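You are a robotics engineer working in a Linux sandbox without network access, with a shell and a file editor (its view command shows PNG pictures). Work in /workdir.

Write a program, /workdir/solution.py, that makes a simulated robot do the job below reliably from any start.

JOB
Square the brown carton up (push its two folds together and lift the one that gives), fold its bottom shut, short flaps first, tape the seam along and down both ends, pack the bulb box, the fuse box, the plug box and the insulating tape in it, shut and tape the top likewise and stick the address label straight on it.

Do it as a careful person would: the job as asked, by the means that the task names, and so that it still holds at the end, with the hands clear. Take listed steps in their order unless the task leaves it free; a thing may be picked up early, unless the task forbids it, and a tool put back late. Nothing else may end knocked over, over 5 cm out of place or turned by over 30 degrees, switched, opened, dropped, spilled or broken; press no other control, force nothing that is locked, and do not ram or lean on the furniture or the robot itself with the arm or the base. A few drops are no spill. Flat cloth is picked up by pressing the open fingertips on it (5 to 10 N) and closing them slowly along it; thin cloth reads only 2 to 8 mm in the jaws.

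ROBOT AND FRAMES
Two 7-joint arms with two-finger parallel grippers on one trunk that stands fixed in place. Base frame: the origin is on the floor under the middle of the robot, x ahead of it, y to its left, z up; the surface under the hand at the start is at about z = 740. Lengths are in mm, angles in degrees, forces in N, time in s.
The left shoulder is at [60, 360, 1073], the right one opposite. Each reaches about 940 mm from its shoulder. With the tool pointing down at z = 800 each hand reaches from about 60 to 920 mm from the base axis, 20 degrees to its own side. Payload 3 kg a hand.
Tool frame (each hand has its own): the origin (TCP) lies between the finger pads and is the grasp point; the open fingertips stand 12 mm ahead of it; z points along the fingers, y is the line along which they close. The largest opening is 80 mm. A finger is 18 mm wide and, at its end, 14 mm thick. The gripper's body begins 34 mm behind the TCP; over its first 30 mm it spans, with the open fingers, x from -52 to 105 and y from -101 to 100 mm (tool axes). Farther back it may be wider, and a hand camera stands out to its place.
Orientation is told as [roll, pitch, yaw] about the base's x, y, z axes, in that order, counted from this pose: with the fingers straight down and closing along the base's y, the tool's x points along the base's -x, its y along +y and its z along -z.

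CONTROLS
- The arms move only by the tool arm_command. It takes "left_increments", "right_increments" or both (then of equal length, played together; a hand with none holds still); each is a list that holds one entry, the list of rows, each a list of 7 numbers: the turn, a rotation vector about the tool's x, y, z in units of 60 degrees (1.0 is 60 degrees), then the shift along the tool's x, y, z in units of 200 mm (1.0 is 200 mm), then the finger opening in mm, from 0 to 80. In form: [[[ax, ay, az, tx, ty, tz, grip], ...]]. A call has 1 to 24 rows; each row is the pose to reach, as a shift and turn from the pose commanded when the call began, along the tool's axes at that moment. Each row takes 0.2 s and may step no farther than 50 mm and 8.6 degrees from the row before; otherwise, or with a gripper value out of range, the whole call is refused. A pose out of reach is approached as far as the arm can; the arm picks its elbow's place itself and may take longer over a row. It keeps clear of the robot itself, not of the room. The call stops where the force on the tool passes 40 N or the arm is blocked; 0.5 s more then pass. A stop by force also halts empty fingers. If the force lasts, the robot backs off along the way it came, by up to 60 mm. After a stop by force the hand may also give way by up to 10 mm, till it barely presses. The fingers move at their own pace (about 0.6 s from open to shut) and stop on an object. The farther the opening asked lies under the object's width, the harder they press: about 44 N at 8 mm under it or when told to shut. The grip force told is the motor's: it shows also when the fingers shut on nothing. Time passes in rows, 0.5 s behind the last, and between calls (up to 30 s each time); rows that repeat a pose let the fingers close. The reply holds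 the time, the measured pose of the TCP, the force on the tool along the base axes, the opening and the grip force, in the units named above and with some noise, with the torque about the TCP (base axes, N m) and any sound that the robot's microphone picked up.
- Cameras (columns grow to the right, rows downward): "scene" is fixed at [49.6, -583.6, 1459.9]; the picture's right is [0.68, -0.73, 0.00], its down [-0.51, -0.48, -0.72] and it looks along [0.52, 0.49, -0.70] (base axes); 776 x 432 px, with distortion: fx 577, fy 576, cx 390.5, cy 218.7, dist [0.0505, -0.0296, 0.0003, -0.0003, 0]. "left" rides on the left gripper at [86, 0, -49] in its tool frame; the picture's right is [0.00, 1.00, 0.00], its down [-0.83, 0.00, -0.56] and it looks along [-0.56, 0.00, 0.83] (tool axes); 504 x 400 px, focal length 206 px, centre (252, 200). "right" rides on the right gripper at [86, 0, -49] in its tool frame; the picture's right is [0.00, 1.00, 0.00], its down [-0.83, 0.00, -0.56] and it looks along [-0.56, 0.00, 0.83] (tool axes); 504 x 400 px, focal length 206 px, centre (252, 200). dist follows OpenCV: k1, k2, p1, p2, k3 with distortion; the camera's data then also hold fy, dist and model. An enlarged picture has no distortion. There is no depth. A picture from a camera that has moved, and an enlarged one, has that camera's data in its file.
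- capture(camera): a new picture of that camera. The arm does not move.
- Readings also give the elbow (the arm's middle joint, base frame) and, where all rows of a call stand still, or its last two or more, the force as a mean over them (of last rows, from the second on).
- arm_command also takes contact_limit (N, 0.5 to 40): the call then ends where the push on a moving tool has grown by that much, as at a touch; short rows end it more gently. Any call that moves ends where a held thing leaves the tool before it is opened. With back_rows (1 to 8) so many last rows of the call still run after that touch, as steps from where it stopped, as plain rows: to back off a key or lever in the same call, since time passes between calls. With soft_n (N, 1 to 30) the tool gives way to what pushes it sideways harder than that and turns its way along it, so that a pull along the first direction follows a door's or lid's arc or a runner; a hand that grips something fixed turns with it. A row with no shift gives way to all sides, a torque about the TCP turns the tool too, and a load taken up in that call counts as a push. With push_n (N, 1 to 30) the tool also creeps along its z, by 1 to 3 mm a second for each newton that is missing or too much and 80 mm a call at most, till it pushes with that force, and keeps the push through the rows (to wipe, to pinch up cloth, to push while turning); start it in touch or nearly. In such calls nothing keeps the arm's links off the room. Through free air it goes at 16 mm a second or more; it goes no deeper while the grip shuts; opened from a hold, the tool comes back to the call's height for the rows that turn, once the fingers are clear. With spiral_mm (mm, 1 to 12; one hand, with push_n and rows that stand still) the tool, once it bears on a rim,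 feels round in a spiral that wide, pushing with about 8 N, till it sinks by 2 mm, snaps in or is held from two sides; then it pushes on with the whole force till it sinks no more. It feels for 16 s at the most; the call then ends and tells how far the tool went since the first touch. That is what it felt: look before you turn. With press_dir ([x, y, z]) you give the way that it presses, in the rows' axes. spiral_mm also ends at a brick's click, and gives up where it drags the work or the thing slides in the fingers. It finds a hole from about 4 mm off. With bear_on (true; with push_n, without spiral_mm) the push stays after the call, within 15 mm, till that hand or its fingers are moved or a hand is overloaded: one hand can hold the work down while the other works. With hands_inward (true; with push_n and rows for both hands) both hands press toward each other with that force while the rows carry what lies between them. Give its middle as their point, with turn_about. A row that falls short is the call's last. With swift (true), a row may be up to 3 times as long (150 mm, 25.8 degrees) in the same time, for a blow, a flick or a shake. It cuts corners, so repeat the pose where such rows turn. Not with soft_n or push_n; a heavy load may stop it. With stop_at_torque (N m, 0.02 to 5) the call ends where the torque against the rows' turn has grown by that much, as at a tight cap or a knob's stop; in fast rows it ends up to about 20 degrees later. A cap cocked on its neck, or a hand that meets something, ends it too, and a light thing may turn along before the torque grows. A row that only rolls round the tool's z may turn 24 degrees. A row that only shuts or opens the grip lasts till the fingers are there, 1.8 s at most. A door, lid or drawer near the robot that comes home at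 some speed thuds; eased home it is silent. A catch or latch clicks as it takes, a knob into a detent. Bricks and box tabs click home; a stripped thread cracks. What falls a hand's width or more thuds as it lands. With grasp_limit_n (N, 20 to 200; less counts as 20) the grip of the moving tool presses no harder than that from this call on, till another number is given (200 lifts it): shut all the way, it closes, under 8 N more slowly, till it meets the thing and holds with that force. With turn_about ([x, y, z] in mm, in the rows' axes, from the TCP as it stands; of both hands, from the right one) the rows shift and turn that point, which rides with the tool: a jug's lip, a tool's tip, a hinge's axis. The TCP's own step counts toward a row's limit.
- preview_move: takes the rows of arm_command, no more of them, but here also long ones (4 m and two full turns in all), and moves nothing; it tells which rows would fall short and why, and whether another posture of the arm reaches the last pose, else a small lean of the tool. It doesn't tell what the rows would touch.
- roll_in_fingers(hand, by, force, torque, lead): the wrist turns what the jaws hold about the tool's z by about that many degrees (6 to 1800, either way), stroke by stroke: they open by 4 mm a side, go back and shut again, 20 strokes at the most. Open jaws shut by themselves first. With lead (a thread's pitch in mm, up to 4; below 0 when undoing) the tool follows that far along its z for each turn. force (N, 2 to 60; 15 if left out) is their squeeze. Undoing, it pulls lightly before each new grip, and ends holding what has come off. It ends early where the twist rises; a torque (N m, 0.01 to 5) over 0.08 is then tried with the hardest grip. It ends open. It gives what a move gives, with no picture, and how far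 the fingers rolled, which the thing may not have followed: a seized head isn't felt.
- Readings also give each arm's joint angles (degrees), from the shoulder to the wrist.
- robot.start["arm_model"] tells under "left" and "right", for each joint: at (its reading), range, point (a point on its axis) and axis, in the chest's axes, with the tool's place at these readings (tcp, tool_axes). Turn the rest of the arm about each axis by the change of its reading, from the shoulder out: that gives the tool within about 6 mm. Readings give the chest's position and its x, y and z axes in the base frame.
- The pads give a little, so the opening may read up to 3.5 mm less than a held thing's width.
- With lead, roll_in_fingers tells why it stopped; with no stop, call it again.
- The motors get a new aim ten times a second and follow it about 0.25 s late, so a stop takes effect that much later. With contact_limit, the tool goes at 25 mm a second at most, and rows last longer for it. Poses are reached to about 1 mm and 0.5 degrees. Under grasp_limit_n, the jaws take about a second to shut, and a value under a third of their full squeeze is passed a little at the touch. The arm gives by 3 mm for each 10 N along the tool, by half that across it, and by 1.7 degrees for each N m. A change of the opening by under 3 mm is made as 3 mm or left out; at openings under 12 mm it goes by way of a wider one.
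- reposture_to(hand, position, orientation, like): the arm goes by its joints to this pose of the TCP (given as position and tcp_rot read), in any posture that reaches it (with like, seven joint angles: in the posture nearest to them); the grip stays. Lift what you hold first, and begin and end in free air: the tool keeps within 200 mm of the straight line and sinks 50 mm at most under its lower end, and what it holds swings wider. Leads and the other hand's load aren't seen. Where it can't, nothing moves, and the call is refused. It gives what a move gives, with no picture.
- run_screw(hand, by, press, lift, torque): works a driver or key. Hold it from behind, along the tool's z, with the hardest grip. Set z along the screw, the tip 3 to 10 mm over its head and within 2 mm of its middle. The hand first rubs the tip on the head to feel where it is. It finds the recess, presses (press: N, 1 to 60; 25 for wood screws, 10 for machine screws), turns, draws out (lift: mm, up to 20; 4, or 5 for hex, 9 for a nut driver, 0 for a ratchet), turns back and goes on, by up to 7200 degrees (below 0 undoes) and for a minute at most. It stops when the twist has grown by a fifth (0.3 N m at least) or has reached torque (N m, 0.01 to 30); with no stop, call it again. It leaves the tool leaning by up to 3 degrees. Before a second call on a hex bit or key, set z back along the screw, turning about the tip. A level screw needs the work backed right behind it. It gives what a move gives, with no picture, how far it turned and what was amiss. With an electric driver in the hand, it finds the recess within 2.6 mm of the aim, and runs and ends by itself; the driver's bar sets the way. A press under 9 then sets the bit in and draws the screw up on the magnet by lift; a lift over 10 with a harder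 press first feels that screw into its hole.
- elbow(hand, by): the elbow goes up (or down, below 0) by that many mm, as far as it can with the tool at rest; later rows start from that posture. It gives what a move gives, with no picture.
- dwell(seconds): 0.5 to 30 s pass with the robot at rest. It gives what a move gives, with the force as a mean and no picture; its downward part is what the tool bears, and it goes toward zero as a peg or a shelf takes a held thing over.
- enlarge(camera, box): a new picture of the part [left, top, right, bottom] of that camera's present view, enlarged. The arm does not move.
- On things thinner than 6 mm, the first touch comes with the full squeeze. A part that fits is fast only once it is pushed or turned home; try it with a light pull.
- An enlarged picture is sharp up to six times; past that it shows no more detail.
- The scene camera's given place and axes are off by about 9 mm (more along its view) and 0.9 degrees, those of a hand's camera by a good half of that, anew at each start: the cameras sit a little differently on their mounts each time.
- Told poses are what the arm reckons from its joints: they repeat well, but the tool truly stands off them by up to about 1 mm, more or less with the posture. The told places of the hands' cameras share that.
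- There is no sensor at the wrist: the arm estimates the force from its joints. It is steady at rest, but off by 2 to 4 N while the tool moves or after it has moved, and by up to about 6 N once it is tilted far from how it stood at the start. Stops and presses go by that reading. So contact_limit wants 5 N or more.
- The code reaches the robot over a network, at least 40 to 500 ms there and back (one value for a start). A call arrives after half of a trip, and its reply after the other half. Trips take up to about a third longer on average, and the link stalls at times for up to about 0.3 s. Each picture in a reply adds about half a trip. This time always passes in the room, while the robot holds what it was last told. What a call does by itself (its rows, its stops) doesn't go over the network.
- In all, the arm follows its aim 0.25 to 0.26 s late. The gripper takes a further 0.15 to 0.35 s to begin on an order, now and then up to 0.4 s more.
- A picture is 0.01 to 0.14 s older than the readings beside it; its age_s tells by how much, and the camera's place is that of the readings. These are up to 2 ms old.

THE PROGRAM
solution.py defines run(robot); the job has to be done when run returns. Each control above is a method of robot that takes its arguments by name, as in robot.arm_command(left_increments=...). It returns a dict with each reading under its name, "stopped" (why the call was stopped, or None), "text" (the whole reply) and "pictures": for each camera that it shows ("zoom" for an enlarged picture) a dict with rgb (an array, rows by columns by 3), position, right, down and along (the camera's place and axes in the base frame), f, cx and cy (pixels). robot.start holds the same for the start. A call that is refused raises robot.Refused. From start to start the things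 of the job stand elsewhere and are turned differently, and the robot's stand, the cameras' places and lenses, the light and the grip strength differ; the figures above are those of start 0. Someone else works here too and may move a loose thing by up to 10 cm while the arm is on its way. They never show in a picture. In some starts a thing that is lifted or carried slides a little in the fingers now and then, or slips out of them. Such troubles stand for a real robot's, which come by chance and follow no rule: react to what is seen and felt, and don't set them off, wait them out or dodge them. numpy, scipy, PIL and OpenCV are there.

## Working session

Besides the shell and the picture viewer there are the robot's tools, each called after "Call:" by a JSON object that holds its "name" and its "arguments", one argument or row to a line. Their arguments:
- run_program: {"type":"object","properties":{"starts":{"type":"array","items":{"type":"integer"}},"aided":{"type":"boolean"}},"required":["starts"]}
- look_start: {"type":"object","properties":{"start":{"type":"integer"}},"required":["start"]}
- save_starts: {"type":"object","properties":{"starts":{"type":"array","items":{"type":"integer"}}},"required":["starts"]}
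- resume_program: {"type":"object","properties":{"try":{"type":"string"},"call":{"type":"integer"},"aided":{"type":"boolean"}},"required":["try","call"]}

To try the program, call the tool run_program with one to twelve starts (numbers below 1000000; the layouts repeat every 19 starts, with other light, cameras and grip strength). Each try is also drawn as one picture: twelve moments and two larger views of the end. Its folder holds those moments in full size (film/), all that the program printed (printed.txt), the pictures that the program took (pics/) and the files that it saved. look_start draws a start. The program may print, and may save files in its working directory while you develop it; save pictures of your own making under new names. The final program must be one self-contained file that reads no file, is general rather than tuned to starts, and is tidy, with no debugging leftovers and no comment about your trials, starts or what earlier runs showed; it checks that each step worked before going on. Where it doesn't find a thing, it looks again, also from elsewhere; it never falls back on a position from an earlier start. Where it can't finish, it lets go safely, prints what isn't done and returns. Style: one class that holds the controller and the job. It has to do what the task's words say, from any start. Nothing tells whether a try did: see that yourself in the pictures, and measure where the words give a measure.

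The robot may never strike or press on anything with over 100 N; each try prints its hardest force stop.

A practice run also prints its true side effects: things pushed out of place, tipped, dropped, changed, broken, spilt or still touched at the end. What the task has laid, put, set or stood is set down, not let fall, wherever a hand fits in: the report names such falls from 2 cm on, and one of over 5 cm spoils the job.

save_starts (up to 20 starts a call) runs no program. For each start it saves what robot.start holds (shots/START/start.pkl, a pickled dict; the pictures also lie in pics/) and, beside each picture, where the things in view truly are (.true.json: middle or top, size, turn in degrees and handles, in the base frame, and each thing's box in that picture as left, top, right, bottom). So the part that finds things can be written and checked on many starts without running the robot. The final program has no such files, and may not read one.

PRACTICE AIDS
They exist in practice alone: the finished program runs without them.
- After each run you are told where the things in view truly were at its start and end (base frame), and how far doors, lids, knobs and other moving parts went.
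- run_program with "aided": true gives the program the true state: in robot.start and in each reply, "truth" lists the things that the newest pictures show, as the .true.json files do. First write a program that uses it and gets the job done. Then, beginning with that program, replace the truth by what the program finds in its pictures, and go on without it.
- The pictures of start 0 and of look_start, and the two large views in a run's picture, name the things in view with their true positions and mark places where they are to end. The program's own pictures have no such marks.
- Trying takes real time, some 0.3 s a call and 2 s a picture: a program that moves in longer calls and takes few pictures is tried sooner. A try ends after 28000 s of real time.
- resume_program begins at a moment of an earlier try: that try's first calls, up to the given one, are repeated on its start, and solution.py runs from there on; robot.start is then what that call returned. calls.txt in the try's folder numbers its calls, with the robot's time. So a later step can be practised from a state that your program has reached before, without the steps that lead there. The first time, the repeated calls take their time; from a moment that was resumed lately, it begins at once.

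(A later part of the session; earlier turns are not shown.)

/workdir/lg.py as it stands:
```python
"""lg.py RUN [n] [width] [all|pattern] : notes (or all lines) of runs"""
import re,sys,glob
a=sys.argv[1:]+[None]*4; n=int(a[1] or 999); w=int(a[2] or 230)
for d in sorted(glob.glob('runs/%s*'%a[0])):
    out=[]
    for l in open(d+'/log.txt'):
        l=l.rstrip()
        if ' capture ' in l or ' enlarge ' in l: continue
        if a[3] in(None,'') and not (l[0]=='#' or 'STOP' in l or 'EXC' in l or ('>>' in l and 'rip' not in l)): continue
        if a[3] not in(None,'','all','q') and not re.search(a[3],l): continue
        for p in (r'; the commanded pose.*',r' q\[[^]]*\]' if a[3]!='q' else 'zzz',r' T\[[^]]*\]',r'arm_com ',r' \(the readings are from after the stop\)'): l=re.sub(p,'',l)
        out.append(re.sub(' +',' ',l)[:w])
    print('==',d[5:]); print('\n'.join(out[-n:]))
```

Call:
{"name": "run_program", "arguments": {
  "starts": [57,58,62,64,65,66,68,70,74,75],
  "aided": true
}}

```text
start 57: the program ran to its end; ended at 1456 s after 639 calls; force stops 0; side effects: none; picture: runs/095_start57/film.png
truly, at the start (base frame, mm): brown carton middle [550.0, -159.0, 742.0], turned -116.0 degrees; bulb box middle [347.0, 17.0, 760.0], turned -76.0 degrees; brown carton inside top [510.0, -139.0, 818.0], turned -116.0 degrees; fuse box middle [394.0, 146.0, 752.0], turned 150.0 degrees; plug box middle [441.0, 56.0, 760.0], turned 168.0 degrees; insulating tape middle [579.0, 14.0, 749.0], turned 107.0 degrees; address label middle [593.0, 142.0, 815.0], turned -101.0 degrees; brown carton back top flap middle [563.0, -332.0, 751.0], turned to 0.0 degrees (shut 90.0, open 0.0); label feeder middle [618.0, 137.0, 777.0], turned -101.0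 degrees; brown carton back wall middle [484.0, -293.0, 751.0], turned to 178.0 degrees (shut 90.0, open 0.0); brown carton right top flap middle [544.0, -362.0, 744.0], turned to -0.0 degrees (shut 90.0, open 0.0); brown carton right wall middle [468.0, -325.0, 744.0], turned to 2.0 degrees (shut 90.0, open 0.0); brown carton front top flap middle [630.0, -198.0, 742.0], turned to 0.0 degrees (shut 90.0, open 0.0); box file middle [863.0, 115.0, 890.0], turned -88.0 degrees; brown carton left top flap middle [642.0, -165.0, 748.0], turned to 0.0 degrees (shut 90.0, open 0.0); brown carton back bottom flap middle [404.0, -254.0, 751.0], turned to 0.0 degrees (shut 90.0, open 0.0)
truly, at the end (base frame, mm): brown carton middle [446.0, -132.0, 792.0], turned 40.0 degrees; bulb box middle [517.0, -212.0, 764.0], turned -50.0 degrees; brown carton inside top [495.0, -191.0, 748.0], turned 40.0 degrees; fuse box middle [518.0, -213.0, 796.0], turned 130.0 degrees; plug box middle [467.0, -153.0, 763.0], turned 39.0 degrees; insulating tape middle [469.0, -155.0, 793.0], turned 148.0 degrees; address label middle [478.0, -158.0, 845.0], turned -50.0 degrees; red tape gun middle [497.0, -524.0, 769.0], turned 7.0 degrees; brown carton left top flap middle [440.0, -236.0, 839.0], turned to 90.0 degrees (shut 90.0, open 0.0)
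truly, parts that move: brown carton back top flap turns from 90 (shut) to 0 (open) degrees: 0 at the start, -88.2 to 90.3 on the way, 90.2 at the end; brown carton back wall turns from 90 (shut) to 0 (open) degrees: 178 at the start, 46.3 to 178 on the way, 91.8 at the end; brown carton right top flap turns from 90 (shut) to 0 (open) degrees: -0 at the start, -0 to 146.6 on the way, 90 at the end; brown carton right wall turns from 90 (shut) to 0 (open) degrees: 2 at the start, 2 to 133.7 on the way, 88.2 at the end; brown carton front top flap turns from 90 (shut) to 0 (open) degrees: 0 at the start, -87.3 to 90.3 on the way, 90.3 at the end; brown carton left top flap turns from 90 (shut) to 0 (open) degrees: 0 at the start, 0 to 148.3 on the way, 90 at the end; brown carton back bottom flap turns from 90 (shut) to 0 (open) degrees: 0 at the start, -0.1 to 90.4 on the way, 90 at the end; brown carton right bottom flap turns from 90 (shut) to 0 (open) degrees: -0 at the start, -0 to 149.7 on the way, 89.7 at the end

start 58: the program ran to its end; ended at 1567 s after 762 calls; force stops 0; side effects: none; picture: runs/095_start58/film.png
truly, at the start (base frame, mm): brown carton middle [483.0, -180.0, 742.0], turned -90.0 degrees; bulb box middle [356.0, -7.0, 760.0], turned -16.0 degrees; brown carton inside top [438.0, -180.0, 818.0], turned -90.0 degrees; fuse box middle [368.0, 104.0, 752.0], turned -15.0 degrees; plug box middle [505.0, 132.0, 760.0], turned 32.0 degrees; insulating tape middle [505.0, -36.0, 749.0], turned -77.0 degrees; address label middle [608.0, 75.0, 815.0], turned -90.0 degrees; brown carton back top flap middle [572.0, -330.0, 751.0], turned to 0.0 degrees (shut 90.0, open 0.0); brown carton right top flap middle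 [568.0, -365.0, 744.0], turned to -0.0 degrees (shut 90.0, open 0.0); label feeder middle [634.0, 75.0, 777.0], turned -90.0 degrees; brown carton back wall middle [483.0, -330.0, 751.0], turned to 178.0 degrees (shut 90.0, open 0.0); brown carton right wall middle [483.0, -365.0, 744.0], turned to 2.0 degrees (shut 90.0, open 0.0); brown carton front top flap middle [572.0, -180.0, 742.0], turned to 0.0 degrees (shut 90.0, open 0.0); carton leaflet middle [847.0, -255.0, 873.0], turned -90.0 degrees; brown carton left top flap middle [568.0, -145.0, 748.0], turned to 0.0 degrees (shut 90.0, open 0.0); brown carton back bottom flap middle [394.0, -330.0, 751.0], turned to 0.0 degrees (shut 90.0, open 0.0)
truly, at the end (base frame, mm): brown carton middle [484.0, -194.0, 792.0], turned 30.0 degrees; bulb box middle [537.0, -281.0, 764.0], turned 120.0 degrees; fuse box middle [540.0, -286.0, 796.0], turned -60.0 degrees; plug box middle [501.0, -219.0, 763.0], turned -150.0 degrees; insulating tape middle [502.0, -221.0, 793.0], turned 45.0 degrees; address label middle [512.0, -225.0, 845.0], turned -60.0 degrees; brown carton left top flap middle [460.0, -295.0, 839.0], turned to 90.0 degrees (shut 90.0, open 0.0); red tape gun middle [509.0, -577.0, 769.0], turned 9.0 degrees; brown carton left wall middle [428.0, -315.0, 792.0], turned to 88.2 degrees (shut 90.0, open 0.0); brown carton back top flap middle [546.0, -291.0, 843.0], turned to 90.2 degrees (shut 90.0, open 0.0)
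truly, parts that move: brown carton back top flap turns from 90 (shut) to 0 (open) degrees: 0 at the start, -89.3 to 90.3 on the way, 90.2 at the end; brown carton right top flap turns from 90 (shut) to 0 (open) degrees: -0 at the start, -0 to 145.4 on the way, 90 at the end; brown carton back wall turns from 90 (shut) to 0 (open) degrees: 178 at the start, 45.8 to 178 on the way, 91.8 at the end; brown carton right wall turns from 90 (shut) to 0 (open) degrees: 2 at the start, 2 to 134.2 on the way, 88.2 at the end; brown carton front top flap turns from 90 (shut) to 0 (open) degrees: 0 at the start, -86.2 to 90.3 on the way, 90.3 at the end; brown carton left top flap turns from 90 (shut) to 0 (open) degrees: 0 at the start, 0 to 148.5 on the way, 90 at the end; brown carton back bottom flap turns from 90 (shut) to 0 (open) degrees: 0 at the start, -0.1 to 90.3 on the way, 90 at the end; brown carton right bottom flap turns from 90 (shut) to 0 (open) degrees: -0 at the start, -0 to 149.5 on the way, 89.7 at the end
Trouble: stopped (right hand): the held thing left the tool; the commanded pose is now the measured one
Trouble: stopped in row 6 (right hand): the held thing left the tool; the commanded pose is now the measured one

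start 62: the program ran to its end; ended at 1419 s after 626 calls; force stops 0; side effects: none; picture: runs/095_start62/film.png
truly, at the start (base frame, mm): bulb box middle [429.0, 35.0, 760.0], turned -114.0 degrees; brown carton inside top [422.0, -187.0, 818.0], turned -70.0 degrees; fuse box middle [455.0, 156.0, 752.0], turned -109.0 degrees; plug box middle [531.0, 182.0, 760.0], turned 94.0 degrees; insulating tape middle [567.0, 45.0, 749.0], turned -177.0 degrees; address label middle [676.0, 57.0, 815.0], turned -92.0 degrees; brown carton back wall middle [515.0, -313.0, 751.0], turned to 178.0 degrees (shut 90.0, open 0.0); brown carton back top flap middle [599.0, -282.0, 751.0], turned to 0.0 degrees (shut 90.0, open 0.0); brown carton left wall middle [452.0, -139.0, 748.0], turned to 2.0 degrees (shut 90.0, open 0.0); brown carton front top flap middle [547.0, -141.0, 742.0], turned to 0.0 degrees (shut 90.0, open 0.0); brown carton left top flap middle [532.0, -110.0, 748.0], turned to 0.0 degrees (shut 90.0, open 0.0); brown carton right wall middle [528.0, -346.0, 744.0], turned to 2.0 degrees (shut 90.0, open 0.0); brown carton right top flap middle [607.0, -316.0, 744.0], turned to -0.0 degrees (shut 90.0, open 0.0); brown carton back bottom flap middle [432.0, -343.0, 751.0], turned to 0.0 degrees (shut 90.0, open 0.0); label feeder middle [702.0, 56.0, 777.0], turned -92.0 degrees; brown carton front bottom flap middle [380.0, -202.0, 742.0], turned to 0.0 degrees (shut 90.0, open 0.0)
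truly, at the end (base frame, mm): brown carton middle [447.0, -149.0, 792.0], turned 40.0 degrees; bulb box middle [518.0, -231.0, 764.0], turned -51.0 degrees; brown carton inside top [497.0, -208.0, 748.0], turned 40.0 degrees; fuse box middle [519.0, -232.0, 796.0], turned -141.0 degrees; plug box middle [468.0, -172.0, 763.0], turned -139.0 degrees; insulating tape middle [470.0, -173.0, 793.0], turned -15.0 degrees; address label middle [482.0, -175.0, 845.0], turned -51.0 degrees; brown carton left top flap middle [441.0, -254.0, 839.0], turned to 90.0 degrees (shut 90.0, open 0.0); brown carton left wall middle [412.0, -279.0, 792.0], turned to 88.8 degrees (shut 90.0, open 0.0)
truly, parts that move: brown carton back wall turns from 90 (shut) to 0 (open) degrees: 178 at the start, 46.1 to 178 on the way, 91.2 at the end; brown carton back top flap turns from 90 (shut) to 0 (open) degrees: 0 at the start, -87.5 to 90.3 on the way, 90.2 at the end; brown carton left wall turns from 90 (shut) to 0 (open) degrees: 2 at the start, 2 to 133.9 on the way, 88.8 at the end; brown carton front top flap turns from 90 (shut) to 0 (open) degrees: 0 at the start, -86.5 to 90.3 on the way, 90.3 at the end; brown carton left top flap turns from 90 (shut) to 0 (open) degrees: 0 at the start, 0 to 147.8 on the way, 90 at the end; brown carton right wall turns from 90 (shut) to 0 (open) degrees: 2 at the start, 2 to 133.9 on the way, 88.8 at the end; brown carton right top flap turns from 90 (shut) to 0 (open) degrees: -0 at the start, -0 to 145.4 on the way, 90 at the end; brown carton back bottom flap turns from 90 (shut) to 0 (open) degrees: 0 at the start, -0.2 to 90.3 on the way, 90 at the end

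start 64: the program ran to its end; ended at 1322 s after 669 calls; force stops 0; side effects: none; picture: runs/095_start64/film.png
truly, at the start (base frame, mm): bulb box middle [327.0, 94.0, 760.0], turned 59.0 degrees; brown carton inside top [341.0, -116.0, 819.0], turned -79.0 degrees; fuse box middle [331.0, 236.0, 752.0], turned 39.0 degrees; plug box middle [452.0, 228.0, 760.0], turned -172.0 degrees; insulating tape middle [424.0, 134.0, 749.0], turned 46.0 degrees; address label middle [574.0, 203.0, 815.0], turned -83.0 degrees; carton leaflet middle [757.0, -188.0, 873.0], turned -94.0 degrees; label feeder middle [600.0, 206.0, 777.0], turned -83.0 degrees; brown carton back top flap middle [502.0, -236.0, 751.0], turned to 0.0 degrees (shut 90.0, open 0.0); box file middle [813.0, 165.0, 890.0], turned -88.0 degrees; brown carton front top flap middle [472.0, -89.0, 742.0], turned to 0.0 degrees (shut 90.0, open 0.0); brown carton back wall middle [414.0, -254.0, 751.0], turned to 178.0 degrees (shut 90.0, open 0.0); brown carton left top flap middle [462.0, -56.0, 748.0], turned to 0.0 degrees (shut 90.0, open 0.0); red tape gun middle [451.0, -428.0, 769.0], turned 19.0 degrees; twine spool middle [788.0, -475.0, 779.0], turned 90.0 degrees; brown carton left wall middle [378.0, -72.0, 748.0], turned to 2.0 degrees (shut 90.0, open 0.0)
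truly, at the end (base frame, mm): brown carton middle [424.0, -127.0, 792.0], turned 39.0 degrees; bulb box middle [495.0, -208.0, 764.0], turned 130.0 degrees; fuse box middle [494.0, -207.0, 796.0], turned -50.0 degrees; plug box middle [445.0, -151.0, 763.0], turned -140.0 degrees; insulating tape middle [447.0, -153.0, 793.0], turned -159.0 degrees; address label middle [454.0, -157.0, 845.0], turned -51.0 degrees; red tape gun middle [454.0, -427.0, 769.0], turned 18.0 degrees; brown carton left top flap middle [416.0, -232.0, 839.0], turned to 89.9 degrees (shut 90.0, open 0.0)
truly, parts that move: brown carton back top flap turns from 90 (shut) to 0 (open) degrees: 0 at the start, -88.1 to 90.3 on the way, 90.2 at the end; brown carton front top flap turns from 90 (shut) to 0 (open) degrees: 0 at the start, -87.7 to 90.2 on the way, 90.2 at the end; brown carton back wall turns from 90 (shut) to 0 (open) degrees: 178 at the start, 46 to 178 on the way, 91.3 at the end; brown carton left top flap turns from 90 (shut) to 0 (open) degrees: 0 at the start, 0 to 146.8 on the way, 89.9 at the end; brown carton left wall turns from 90 (shut) to 0 (open) degrees: 2 at the start, 2 to 134 on the way, 88.7 at the end; brown carton back bottom flap turns from 90 (shut) to 0 (open) degrees: 0 at the start, -0.2 to 90.4 on the way, 90 at the end; brown carton front bottom flap turns from 90 (shut) to 0 (open) degrees: 0 at the start, 0 to 90.3 on the way, 90 at the end; brown carton left bottom flap turns from 90 (shut) to 0 (open) degrees: 0 at the start, 0 to 148.4 on the way, 89.7 at the end

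start 65: the program ran to its end; ended at 1303 s after 582 calls; force stops 0; side effects: none; picture: runs/095_start65/film.png
truly, at the start (base frame, mm): brown carton middle [521.0, -150.0, 742.0], turned -77.0 degrees; bulb box middle [446.0, 64.0, 760.0], turned -59.0 degrees; brown carton inside top [478.0, -160.0, 818.0], turned -77.0 degrees; fuse box middle [413.0, 178.0, 752.0], turned -68.0 degrees; plug box middle [539.0, 159.0, 760.0], turned 160.0 degrees; insulating tape middle [549.0, 32.0, 749.0], turned -160.0 degrees; address label middle [661.0, 60.0, 815.0], turned -80.0 degrees; brown carton back wall middle [556.0, -296.0, 751.0], turned to 178.0 degrees (shut 90.0, open 0.0); brown carton back bottom flap middle [469.0, -316.0, 751.0], turned to 0.0 degrees (shut 90.0, open 0.0); brown carton right wall middle [564.0, -330.0, 744.0], turned to 2.0 degrees (shut 90.0, open 0.0); brown carton back top flap middle [642.0, -275.0, 751.0], turned to 0.0 degrees (shut 90.0, open 0.0); brown carton right bottom flap middle [481.0, -350.0, 744.0], turned to -0.0 degrees (shut 90.0, open 0.0); brown carton right top flap middle [646.0, -310.0, 744.0], turned to -0.0 degrees (shut 90.0, open 0.0); brown carton front bottom flap middle [435.0, -170.0, 742.0], turned to 0.0 degrees (shut 90.0, open 0.0); brown carton left wall middle [513.0, -116.0, 748.0], turned to 2.0 degrees (shut 90.0, open 0.0); brown carton front top flap middle [607.0, -129.0, 742.0], turned to 0.0 degrees (shut 90.0, open 0.0)
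truly, at the end (base frame, mm): brown carton middle [563.0, -152.0, 792.0], turned -3.0 degrees; bulb box middle [491.0, 27.0, 760.0], turned -59.0 degrees; brown carton inside top [558.0, -229.0, 748.0], turned -3.0 degrees; fuse box middle [413.0, 178.0, 752.0], turned -68.0 degrees; plug box middle [539.0, 159.0, 760.0], turned 160.0 degrees; insulating tape middle [549.0, 32.0, 749.0], turned -160.0 degrees; address label middle [661.0, 60.0, 815.0], turned -80.0 degrees; brown carton back top flap middle [558.0, -336.0, 867.0], turned to -51.6 degrees (shut 90.0, open 0.0); brown carton left top flap middle [450.0, -222.0, 877.0], turned to 0.2 degrees (shut 90.0, open 0.0); red tape gun middle [551.0, -525.0, 769.0], turned 16.0 degrees
truly, parts that move: brown carton back wall turns from 90 (shut) to 0 (open) degrees: 178 at the start, 46.1 to 178 on the way, 92.6 at the end; brown carton back bottom flap turns from 90 (shut) to 0 (open) degrees: 0 at the start, -0.2 to 90.3 on the way, 90.2 at the end; brown carton right wall turns from 90 (shut) to 0 (open) degrees: 2 at the start, 2 to 133.9 on the way, 87.4 at the end; brown carton back top flap turns from 90 (shut) to 0 (open) degrees: 0 at the start, -87.9 to 1.8 on the way, -51.6 at the end; brown carton right bottom flap turns from 90 (shut) to 0 (open) degrees: -0 at the start, -0 to 148.7 on the way, 89.9 at the end; brown carton right top flap turns from 90 (shut) to 0 (open) degrees: -0 at the start, -0 to 1.3 on the way, 1.2 at the end; brown carton front bottom flap turns from 90 (shut) to 0 (open) degrees: 0 at the start, 0 to 90.3 on the way, 90.2 at the end; brown carton left wall turns from 90 (shut) to 0 (open) degrees: 2 at the start, 2 to 133.9 on the way, 87.4 at the end
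Not done: packing the bulb box, packing the fuse box, packing the plug box, packing the insulating tape, raising the flaps, folding the short top flaps, folding the long top flaps, taping the top, sticking the label on, putting the tape gun back.

start 66: the program ran to its end; ended at 1425 s after 719 calls; force stops 0; side effects: none; picture: runs/095_start66/film.png
truly, at the start (base frame, mm): brown carton middle [461.0, -103.0, 742.0], turned -90.0 degrees; bulb box middle [444.0, 76.0, 760.0], turned 78.0 degrees; brown carton inside top [416.0, -104.0, 818.0], turned -90.0 degrees; fuse box middle [318.0, 143.0, 752.0], turned -169.0 degrees; plug box middle [469.0, 197.0, 760.0], turned 178.0 degrees; insulating tape middle [554.0, 91.0, 749.0], turned -35.0 degrees; address label middle [571.0, 205.0, 815.0], turned -86.0 degrees; label feeder middle [597.0, 207.0, 777.0], turned -86.0 degrees; box file middle [813.0, 165.0, 890.0], turned -88.0 degrees; brown carton back top flap middle [551.0, -253.0, 751.0], turned to 0.0 degrees (shut 90.0, open 0.0); brown carton front top flap middle [550.0, -103.0, 742.0], turned to 0.0 degrees (shut 90.0, open 0.0); brown carton back wall middle [462.0, -253.0, 751.0], turned to 178.0 degrees (shut 90.0, open 0.0); brown carton left top flap middle [546.0, -68.0, 748.0], turned to 0.0 degrees (shut 90.0, open 0.0); brown carton right top flap middle [547.0, -288.0, 744.0], turned to -0.0 degrees (shut 90.0, open 0.0); brown carton left wall middle [461.0, -68.0, 748.0], turned to 2.0 degrees (shut 90.0, open 0.0); carton leaflet middle [793.0, -189.0, 873.0], turned -83.0 degrees
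truly, at the end (base frame, mm): brown carton middle [438.0, -148.0, 792.0], turned 40.0 degrees; bulb box middle [511.0, -230.0, 764.0], turned 130.0 degrees; fuse box middle [513.0, -230.0, 796.0], turned -50.0 degrees; plug box middle [464.0, -171.0, 763.0], turned 39.0 degrees; insulating tape middle [460.0, -170.0, 793.0], turned 23.0 degrees; address label middle [469.0, -176.0, 845.0], turned -50.0 degrees; red tape gun middle [479.0, -471.0, 769.0], turned 11.0 degrees; brown carton left top flap middle [432.0, -251.0, 839.0], turned to 89.9 degrees (shut 90.0, open 0.0); brown carton left wall middle [404.0, -277.0, 792.0], turned to 87.9 degrees (shut 90.0, open 0.0)
truly, parts that move: brown carton back top flap turns from 90 (shut) to 0 (open) degrees: 0 at the start, -88.3 to 90.3 on the way, 90.2 at the end; brown carton front top flap turns from 90 (shut) to 0 (open) degrees: 0 at the start, -88 to 90.2 on the way, 90.2 at the end; brown carton back wall turns from 90 (shut) to 0 (open) degrees: 178 at the start, 46.3 to 178 on the way, 92.1 at the end; brown carton left top flap turns from 90 (shut) to 0 (open) degrees: 0 at the start, 0 to 147.5 on the way, 89.9 at the end; brown carton right top flap turns from 90 (shut) to 0 (open) degrees: -0 at the start, -0 to 146.8 on the way, 89.9 at the end; brown carton left wall turns from 90 (shut) to 0 (open) degrees: 2 at the start, 2 to 133.7 on the way, 87.9 at the end; brown carton back bottom flap turns from 90 (shut) to 0 (open) degrees: 0 at the start, -0.2 to 90.4 on the way, 90 at the end; brown carton front bottom flap turns from 90 (shut) to 0 (open) degrees: 0 at the start, 0 to 90.3 on the way, 90 at the end
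Trouble: stopped (right hand): the held thing left the tool; the commanded pose is now the measured one

start 68: the program ran to its end; ended at 1410 s after 693 calls; force stops 0; side effects: none; picture: runs/095_start68/film.png
truly, at the start (base frame, mm): brown carton middle [573.0, -191.0, 742.0], turned -86.0 degrees; bulb box middle [369.0, -106.0, 760.0], turned -29.0 degrees; brown carton inside top [528.0, -194.0, 818.0], turned -86.0 degrees; fuse box middle [417.0, 44.0, 752.0], turned 91.0 degrees; plug box middle [513.0, 85.0, 760.0], turned -19.0 degrees; insulating tape middle [502.0, -21.0, 749.0], turned -123.0 degrees; address label middle [614.0, 72.0, 815.0], turned -85.0 degrees; brown carton back wall middle [584.0, -340.0, 751.0], turned to 178.0 degrees (shut 90.0, open 0.0); brown carton right wall middle [586.0, -375.0, 744.0], turned to 2.0 degrees (shut 90.0, open 0.0); brown carton back bottom flap middle [495.0, -347.0, 751.0], turned to 0.0 degrees (shut 90.0, open 0.0); brown carton right bottom flap middle [501.0, -381.0, 744.0], turned to -0.0 degrees (shut 90.0, open 0.0); brown carton back top flap middle [672.0, -334.0, 751.0], turned to 0.0 degrees (shut 90.0, open 0.0); brown carton right top flap middle [671.0, -369.0, 744.0], turned to -0.0 degrees (shut 90.0, open 0.0); red tape gun middle [523.0, -581.0, 769.0], turned 14.0 degrees; label feeder middle [640.0, 74.0, 777.0], turned -85.0 degrees; brown carton front bottom flap middle [484.0, -197.0, 742.0], turned to 0.0 degrees (shut 90.0, open 0.0)
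truly, at the end (base frame, mm): brown carton middle [490.0, -189.0, 792.0], turned 30.0 degrees; brown carton inside top [528.0, -256.0, 748.0], turned 30.0 degrees; fuse box middle [546.0, -284.0, 796.0], turned 120.0 degrees; plug box middle [500.0, -218.0, 765.0], turned -150.0 degrees; insulating tape middle [503.0, -220.0, 795.0], turned 176.0 degrees; address label middle [514.0, -224.0, 845.0], turned -60.0 degrees; brown carton left top flap middle [465.0, -292.0, 839.0], turned to 90.0 degrees (shut 90.0, open 0.0); red tape gun middle [531.0, -581.0, 769.0], turned 15.0 degrees; brown carton left wall middle [432.0, -311.0, 792.0], turned to 89.3 degrees (shut 90.0, open 0.0)
truly, parts that move: brown carton back wall turns from 90 (shut) to 0 (open) degrees: 178 at the start, 45.8 to 178 on the way, 90.7 at the end; brown carton right wall turns from 90 (shut) to 0 (open) degrees: 2 at the start, 2 to 134.2 on the way, 89.3 at the end; brown carton back bottom flap turns from 90 (shut) to 0 (open) degrees: 0 at the start, -0.2 to 90.3 on the way, 90 at the end; brown carton right bottom flap turns from 90 (shut) to 0 (open) degrees: -0 at the start, -0 to 149.1 on the way, 89.7 at the end; brown carton back top flap turns from 90 (shut) to 0 (open) degrees: 0 at the start, -88.1 to 90.3 on the way, 90.2 at the end; brown carton right top flap turns from 90 (shut) to 0 (open) degrees: -0 at the start, -0 to 145.9 on the way, 90 at the end; brown carton front bottom flap turns from 90 (shut) to 0 (open) degrees: 0 at the start, 0 to 90.3 on the way, 90 at the end; brown carton left bottom flap turns from 90 (shut) to 0 (open) degrees: 0 at the start, 0 to 146.5 on the way, 89.7 at the end
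Trouble: stopped in row 6 (right hand): the held thing left the tool; the commanded pose is now the measured one

start 70: the program ran to its end; ended at 1306 s after 656 calls; force stops 0; side effects: none; picture: runs/095_start70/film.png
truly, at the start (base frame, mm): brown carton middle [621.0, -154.0, 742.0], turned -91.0 degrees; bulb box middle [577.0, 95.0, 760.0], turned 3.0 degrees; brown carton inside top [576.0, -153.0, 818.0], turned -91.0 degrees; fuse box middle [505.0, 190.0, 752.0], turned -87.0 degrees; plug box middle [641.0, 180.0, 760.0], turned -59.0 degrees; insulating tape middle [575.0, 21.0, 749.0], turned -105.0 degrees; address label middle [738.0, 99.0, 815.0], turned -82.0 degrees; brown carton back wall middle [618.0, -304.0, 751.0], turned to 178.0 degrees (shut 90.0, open 0.0); brown carton back bottom flap middle [529.0, -302.0, 751.0], turned to 0.0 degrees (shut 90.0, open 0.0); brown carton back top flap middle [707.0, -305.0, 751.0], turned to 0.0 degrees (shut 90.0, open 0.0); brown carton front bottom flap middle [532.0, -152.0, 742.0], turned to 0.0 degrees (shut 90.0, open 0.0); brown carton left wall middle [622.0, -119.0, 748.0], turned to 2.0 degrees (shut 90.0, open 0.0); brown carton left bottom flap middle [537.0, -117.0, 748.0], turned to 0.0 degrees (shut 90.0, open 0.0); brown carton front top flap middle [710.0, -156.0, 742.0], turned to 0.0 degrees (shut 90.0, open 0.0); red tape gun middle [653.0, -494.0, 769.0], turned 14.0 degrees; brown carton left top flap middle [707.0, -120.0, 748.0], turned to 0.0 degrees (shut 90.0, open 0.0)
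truly, at the end (base frame, mm): brown carton middle [537.0, -85.0, 792.0], turned 30.0 degrees; bulb box middle [592.0, -176.0, 764.0], turned -61.0 degrees; brown carton inside top [575.0, -152.0, 748.0], turned 30.0 degrees; fuse box middle [595.0, -178.0, 796.0], turned -150.0 degrees; plug box middle [558.0, -113.0, 763.0], turned 29.0 degrees; insulating tape middle [559.0, -115.0, 793.0], turned 77.0 degrees; address label middle [564.0, -117.0, 845.0], turned -60.0 degrees
truly, parts that move: brown carton back wall turns from 90 (shut) to 0 (open) degrees: 178 at the start, 45.7 to 178 on the way, 92.5 at the end; brown carton back bottom flap turns from 90 (shut) to 0 (open) degrees: 0 at the start, -0.3 to 90.3 on the way, 90 at the end; brown carton back top flap turns from 90 (shut) to 0 (open) degrees: 0 at the start, -87.4 to 90.3 on the way, 90.2 at the end; brown carton front bottom flap turns from 90 (shut) to 0 (open) degrees: 0 at the start, 0 to 90.3 on the way, 90 at the end; brown carton left wall turns from 90 (shut) to 0 (open) degrees: 2 at the start, 2 to 134.3 on the way, 87.5 at the end; brown carton left bottom flap turns from 90 (shut) to 0 (open) degrees: 0 at the start, 0 to 146.9 on the way, 89.7 at the end; brown carton front top flap turns from 90 (shut) to 0 (open) degrees: 0 at the start, -86.1 to 90.3 on the way, 90.3 at the end; brown carton left top flap turns from 90 (shut) to 0 (open) degrees: 0 at the start, 0 to 147.2 on the way, 90 at the end

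start 74: the program ran to its end; ended at 1567 s after 702 calls; force stops 0; side effects: none; picture: runs/095_start74/film.png
truly, at the start (base frame, mm): brown carton middle [433.0, -130.0, 742.0], turned -90.0 degrees; bulb box middle [299.0, 27.0, 760.0], turned 84.0 degrees; brown carton inside top [388.0, -130.0, 818.0], turned -90.0 degrees; fuse box middle [293.0, 169.0, 752.0], turned 81.0 degrees; plug box middle [434.0, 36.0, 760.0], turned 38.0 degrees; insulating tape middle [594.0, -35.0, 749.0], turned 126.0 degrees; address label middle [558.0, 125.0, 815.0], turned -90.0 degrees; label feeder middle [584.0, 125.0, 777.0], turned -90.0 degrees; box file middle [813.0, 115.0, 890.0], turned -88.0 degrees; brown carton back top flap middle [522.0, -280.0, 751.0], turned to 0.0 degrees (shut 90.0, open 0.0); brown carton right top flap middle [518.0, -315.0, 744.0], turned to -0.0 degrees (shut 90.0, open 0.0); brown carton left top flap middle [518.0, -95.0, 748.0], turned to 0.0 degrees (shut 90.0, open 0.0); brown carton back wall middle [433.0, -280.0, 751.0], turned to 178.0 degrees (shut 90.0, open 0.0); brown carton right wall middle [433.0, -315.0, 744.0], turned to 2.0 degrees (shut 90.0, open 0.0); red tape gun middle [457.0, -531.0, 769.0], turned 10.0 degrees; carton leaflet middle [797.0, -205.0, 873.0], turned -90.0 degrees
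truly, at the end (base frame, mm): brown carton middle [441.0, -150.0, 792.0], turned 40.0 degrees; fuse box middle [515.0, -234.0, 796.0], turned 40.0 degrees; plug box middle [465.0, -174.0, 763.0], turned -141.0 degrees; insulating tape middle [465.0, -175.0, 793.0], turned 163.0 degrees; address label middle [475.0, -176.0, 845.0], turned -50.0 degrees; red tape gun middle [466.0, -529.0, 769.0], turned 9.0 degrees; brown carton left top flap middle [435.0, -254.0, 839.0], turned to 90.2 degrees (shut 90.0, open 0.0); brown carton left wall middle [407.0, -279.0, 792.0], turned to 88.2 degrees (shut 90.0, open 0.0)
truly, parts that move: brown carton back top flap turns from 90 (shut) to 0 (open) degrees: 0 at the start, -87.7 to 90.3 on the way, 90.2 at the end; brown carton right top flap turns from 90 (shut) to 0 (open) degrees: -0 at the start, -0 to 146.9 on the way, 90 at the end; brown carton left top flap turns from 90 (shut) to 0 (open) degrees: 0 at the start, 0 to 148.8 on the way, 90.2 at the end; brown carton back wall turns from 90 (shut) to 0 (open) degrees: 178 at the start, 46 to 178 on the way, 91.8 at the end; brown carton right wall turns from 90 (shut) to 0 (open) degrees: 2 at the start, 2 to 134 on the way, 88.2 at the end; brown carton left wall turns from 90 (shut) to 0 (open) degrees: 2 at the start, 2 to 134 on the way, 88.2 at the end; brown carton back bottom flap turns from 90 (shut) to 0 (open) degrees: 0 at the start, -0.1 to 90.3 on the way, 90 at the end; brown carton right bottom flap turns from 90 (shut) to 0 (open) degrees: -0 at the start, -0 to 149 on the way, 89.7 at the end
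Trouble: stopped in row 5 (right hand): the held thing left the tool; the commanded pose is now the measured one

start 75: the program ran to its end; ended at 1419 s after 695 calls; force stops 0; side effects: none; picture: runs/095_start75/film.png
truly, at the start (base frame, mm): brown carton middle [406.0, -115.0, 742.0], turned -95.0 degrees; bulb box middle [368.0, 110.0, 760.0], turned 101.0 degrees; brown carton inside top [362.0, -111.0, 818.0], turned -95.0 degrees; fuse box middle [310.0, 211.0, 752.0], turned -88.0 degrees; plug box middle [416.0, 237.0, 760.0], turned -5.0 degrees; insulating tape middle [454.0, 72.0, 749.0], turned 72.0 degrees; address label middle [573.0, 119.0, 815.0], turned -84.0 degrees; label feeder middle [599.0, 121.0, 777.0], turned -84.0 degrees; brown carton back top flap middle [483.0, -271.0, 751.0], turned to 0.0 degrees (shut 90.0, open 0.0); box file middle [813.0, 165.0, 890.0], turned -88.0 degrees; brown carton right top flap middle [476.0, -306.0, 744.0], turned to -0.0 degrees (shut 90.0, open 0.0); brown carton back wall middle [394.0, -264.0, 751.0], turned to 178.0 degrees (shut 90.0, open 0.0); brown carton front top flap middle [495.0, -122.0, 742.0], turned to 0.0 degrees (shut 90.0, open 0.0); brown carton right wall middle [391.0, -299.0, 744.0], turned to 2.0 degrees (shut 90.0, open 0.0); brown carton left top flap middle [494.0, -86.0, 748.0], turned to 0.0 degrees (shut 90.0, open 0.0); brown carton left wall middle [409.0, -80.0, 748.0], turned to 2.0 degrees (shut 90.0, open 0.0)
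truly, at the end (base frame, mm): brown carton middle [542.0, -265.0, 792.0], turned -140.0 degrees; bulb box middle [470.0, -185.0, 764.0], turned -50.0 degrees; brown carton inside top [492.0, -206.0, 748.0], turned -140.0 degrees; fuse box middle [471.0, -186.0, 795.0], turned 40.0 degrees; plug box middle [518.0, -244.0, 763.0], turned -140.0 degrees; insulating tape middle [518.0, -242.0, 793.0], turned 27.0 degrees; address label middle [472.0, -178.0, 845.0], turned -50.0 degrees; red tape gun middle [472.0, -463.0, 769.0], turned 8.0 degrees; brown carton right top flap middle [434.0, -254.0, 839.0], turned to 90.0 degrees (shut 90.0, open 0.0); brown carton right wall middle [405.0, -279.0, 792.0], turned to 88.4 degrees (shut 90.0, open 0.0)
truly, parts that move: brown carton back top flap turns from 90 (shut) to 0 (open) degrees: 0 at the start, -88.2 to 90.3 on the way, 90.3 at the end; brown carton right top flap turns from 90 (shut) to 0 (open) degrees: -0 at the start, -0 to 147 on the way, 90 at the end; brown carton back wall turns from 90 (shut) to 0 (open) degrees: 178 at the start, 45.6 to 178 on the way, 91.6 at the end; brown carton front top flap turns from 90 (shut) to 0 (open) degrees: 0 at the start, -87.2 to 90.3 on the way, 90.2 at the end; brown carton right wall turns from 90 (shut) to 0 (open) degrees: 2 at the start, 2 to 134.4 on the way, 88.4 at the end; brown carton left top flap turns from 90 (shut) to 0 (open) degrees: 0 at the start, 0 to 145.6 on the way, 90 at the end; brown carton left wall turns from 90 (shut) to 0 (open) degrees: 2 at the start, 2 to 134.4 on the way, 88.4 at the end; brown carton back bottom flap turns from 90 (shut) to 0 (open) degrees: 0 at the start, -0.2 to 90.3 on the way, 90 at the end
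Trouble: stopped in row 6 (right hand): the held thing left the tool; the commanded pose is now the measured one
```

```bash
cd /workdir
python3 lg.py 095_start65 400 230 | sed -n '/PHASE 9/,$p' | head -50; grep -a -h -E "^# (tape |label |FAIL|NOT OK|LETGO|RIGHT|RETRACE)" runs/095_start{57,58,62,64,66,68,70,74,75}/log.txt | cut -c1-150 | tr '\n' ';' | sed 's/# //g; s/;label/ label/g' | sed 's/\];tape/]\ntape/g'
```

```text
# PHASE 9 spreading the flaps
# carton upright [563.9 -230.2 -3.2] moved [1.7 -0.2 0.3] err [2.4 -1.2 -0.2] skew -2.9 [-48 4 -48 -0] up0.77 up0.54 W87/93/87 F-51/1/-52/0 z792.0 tilt90
# PHASE 10 packing the bulb box
# near bulb box 21.7 [464.3 73.3 -57 ] err [-26.7 46.3 2 ] q0.04
# RETRACE
# again bulb box
# inside bulb box False [-87.1 252.8 760 ] True
# again bulb box [490.8 24.6 -58.3] (85, 40, 40) tilt 0 q0.50 err [-0.2 -2.4 0.7]
# near bulb box 6.3 [491.9 30.8 -58.4] err [0.9 3.8 0.6] q0.56
# RETRACE
# again bulb box
# inside bulb box False [-87.1 252.8 760 ] True
# again bulb box [490.6 24.6 -58.5] (85, 40, 40) tilt 0 q0.65 err [-0.4 -2.4 0.5]
# near bulb box 6.3 [491.8 30.8 -58.4] err [0.8 3.8 0.6] q0.54
# RETRACE
# again bulb box
# inside bulb box False [-87.1 252.8 760 ] True
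# again bulb box [490.5 24.6 -58.5] (85, 40, 40) tilt 0 q0.65 err [-0.5 -2.4 0.5]
# near bulb box 6.3 [491.9 30.7 -58.4] err [0.9 3.7 0.6] q0.49
# RETRACE
# again bulb box
# inside bulb box False [-87.1 252.8 760 ] True
# again bulb box [490.5 24.7 -58.5] (85, 40, 40) tilt 0 q0.67 err [-0.5 -2.3 0.5]
# NOT OK
# PHASE 10 packing the bulb box
# near bulb box 6.2 [492 30.8 -58.4] err [1 3.8 0.6] q0.54
# RETRACE
# again bulb box
# inside bulb box False [-87.1 252.8 760 ] True
# again bulb box [490.4 24.8 -58.5] (85, 40, 40) tilt 0 q0.65 err [-0.6 -2.2 0.5]
# near bulb box 6.1 [491.8 30.7 -58.4] err [0.8 3.7 0.6] q0.55
# RETRACE
# again bulb box
# inside bulb box False [-87.1 252.8 760 ] True
# again bulb box [490.7 24.5 -58.6] (85, 40, 40) tilt 0 q0.67 err [-0.3 -2.5 0.4]
# near bulb box 6.3 [491.9 30.7 -58.4] err [0.9 3.7 0.6] q0.51
# RETRACE
# again bulb box
# inside bulb box False [-87.1 252.8 760 ] True
# again bulb box [490.6 24.6 -58.5] (85, 40, 40) tilt 0 q0.65 err [-0.4 -2.4 0.5]
# near bulb box 6.3 [491.9 30.7 -58.4] err [0.9 3.7 0.6] q0.52
# RETRACE
# again bulb box
# inside bulb box False [-87.1 252.8 760 ] True
# again bulb box [490.5 24.5 -58.5] (85, 40, 40) tilt 0 q0.65 err [-0.5 -2.5 0.5]
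# NOT OK
# PHASE 10 packing the bulb box
# near bulb box 6.4 [491.8 30.7 -58.4] err [0.8 3.7 0.6] q0.53
# RETRACE
# again bulb box
tape 1 True 3;tape -1 True 3;tape 1 True 3;tape -1 True 3 label [6.9 35.4 0.2] true [6.4 37.1 0.1] [478.0, -158.0, 845.0]
tape 1 True 3;tape -1 True 3;FAIL RuntimeError('stopped (right hand): the held thing left the tool; the commanded pose is now the measured one') tape:1869/return_gun:1773/stage:;LETGO ('right', 'tape gun');tape 1 True 3;tape -1 True 3 label [6.4 34 -0.2] true [6.9 33.7 -0.1] [512.0, -226.0, 845.0];RIGHT 180;FAIL RuntimeError('stopped in row 6 (right hand): the held thing left the tool; the commanded pose is now the measured one') fetch_gun:1878/return_g;LETGO ('right', 'tape gun');RIGHT 180;tape 1 True 3;tape -1 True 3;tape 1 True 3;tape -1 True 3 label [7.7 33.7 -0.6] true [8.5 33.9 -0.6] [482.0, -175.0, 845.0]
tape 1 True 3;tape -1 True 3;tape 1 True 3;tape -1 True 3 label [3.8 34.5 0 ] true [3.1 36.1 -0.3] [454.0, -157.0, 845.0]
tape 1 True 3;tape -1 True 3;RETRACE;RETRACE;FAIL RuntimeError('stopped (right hand): the held thing left the tool; the commanded pose is now the measured one') pack:2059/set_down:2030/stage:47;LETGO ('right', 'fuse box');tape 1 True 3;tape -1 True 3 label [3.8 34.9 -0.1] true [3.7 36 -0 ] [469.0, -176.0, 845.0]
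tape 1 True 3;tape -1 True 3;RETRACE;FAIL RuntimeError('stopped in row 6 (right hand): the held thing left the tool; the commanded pose is now the measured one') pack:2053/take:2021/pla;LETGO ('right', 'fuse box');tape 1 True 3;tape -1 True 3 label [3.2 33.9 -0.1] true [2 35.1 0 ] [514.0, -224.0, 845.0]
tape 1 True 3;tape -1 True 3;tape 1 True 3;tape -1 True 3 label [5.1 36.3 0.2] true [4.8 36.2 0.3] [564.0, -117.0, 846.0]
tape 1 True 3;tape -1 True 3;RETRACE;FAIL RuntimeError('stopped in row 5 (right hand): the held thing left the tool; the commanded pose is now the measured one') tape:1866/take_gun:1647;LETGO ('right', 'tape gun');tape 1 True 3;tape -1 True 3 label [7.5 34.8 -0.1] true [7.1 35.4 0.1] [475.0, -176.0, 845.0]
tape 1 True 3;tape -1 True 3;FAIL RuntimeError('stopped in row 6 (right hand): the held thing left the tool; the commanded pose is now the measured one') pack:2053/take:2021/pla;LETGO ('right', 'insulating tape');tape 1 True 3;tape -1 True 3 label [3.5 34.1 -0.3] true [2.2 33.9 0.4] [472.0, -178.0, 846.0];
```

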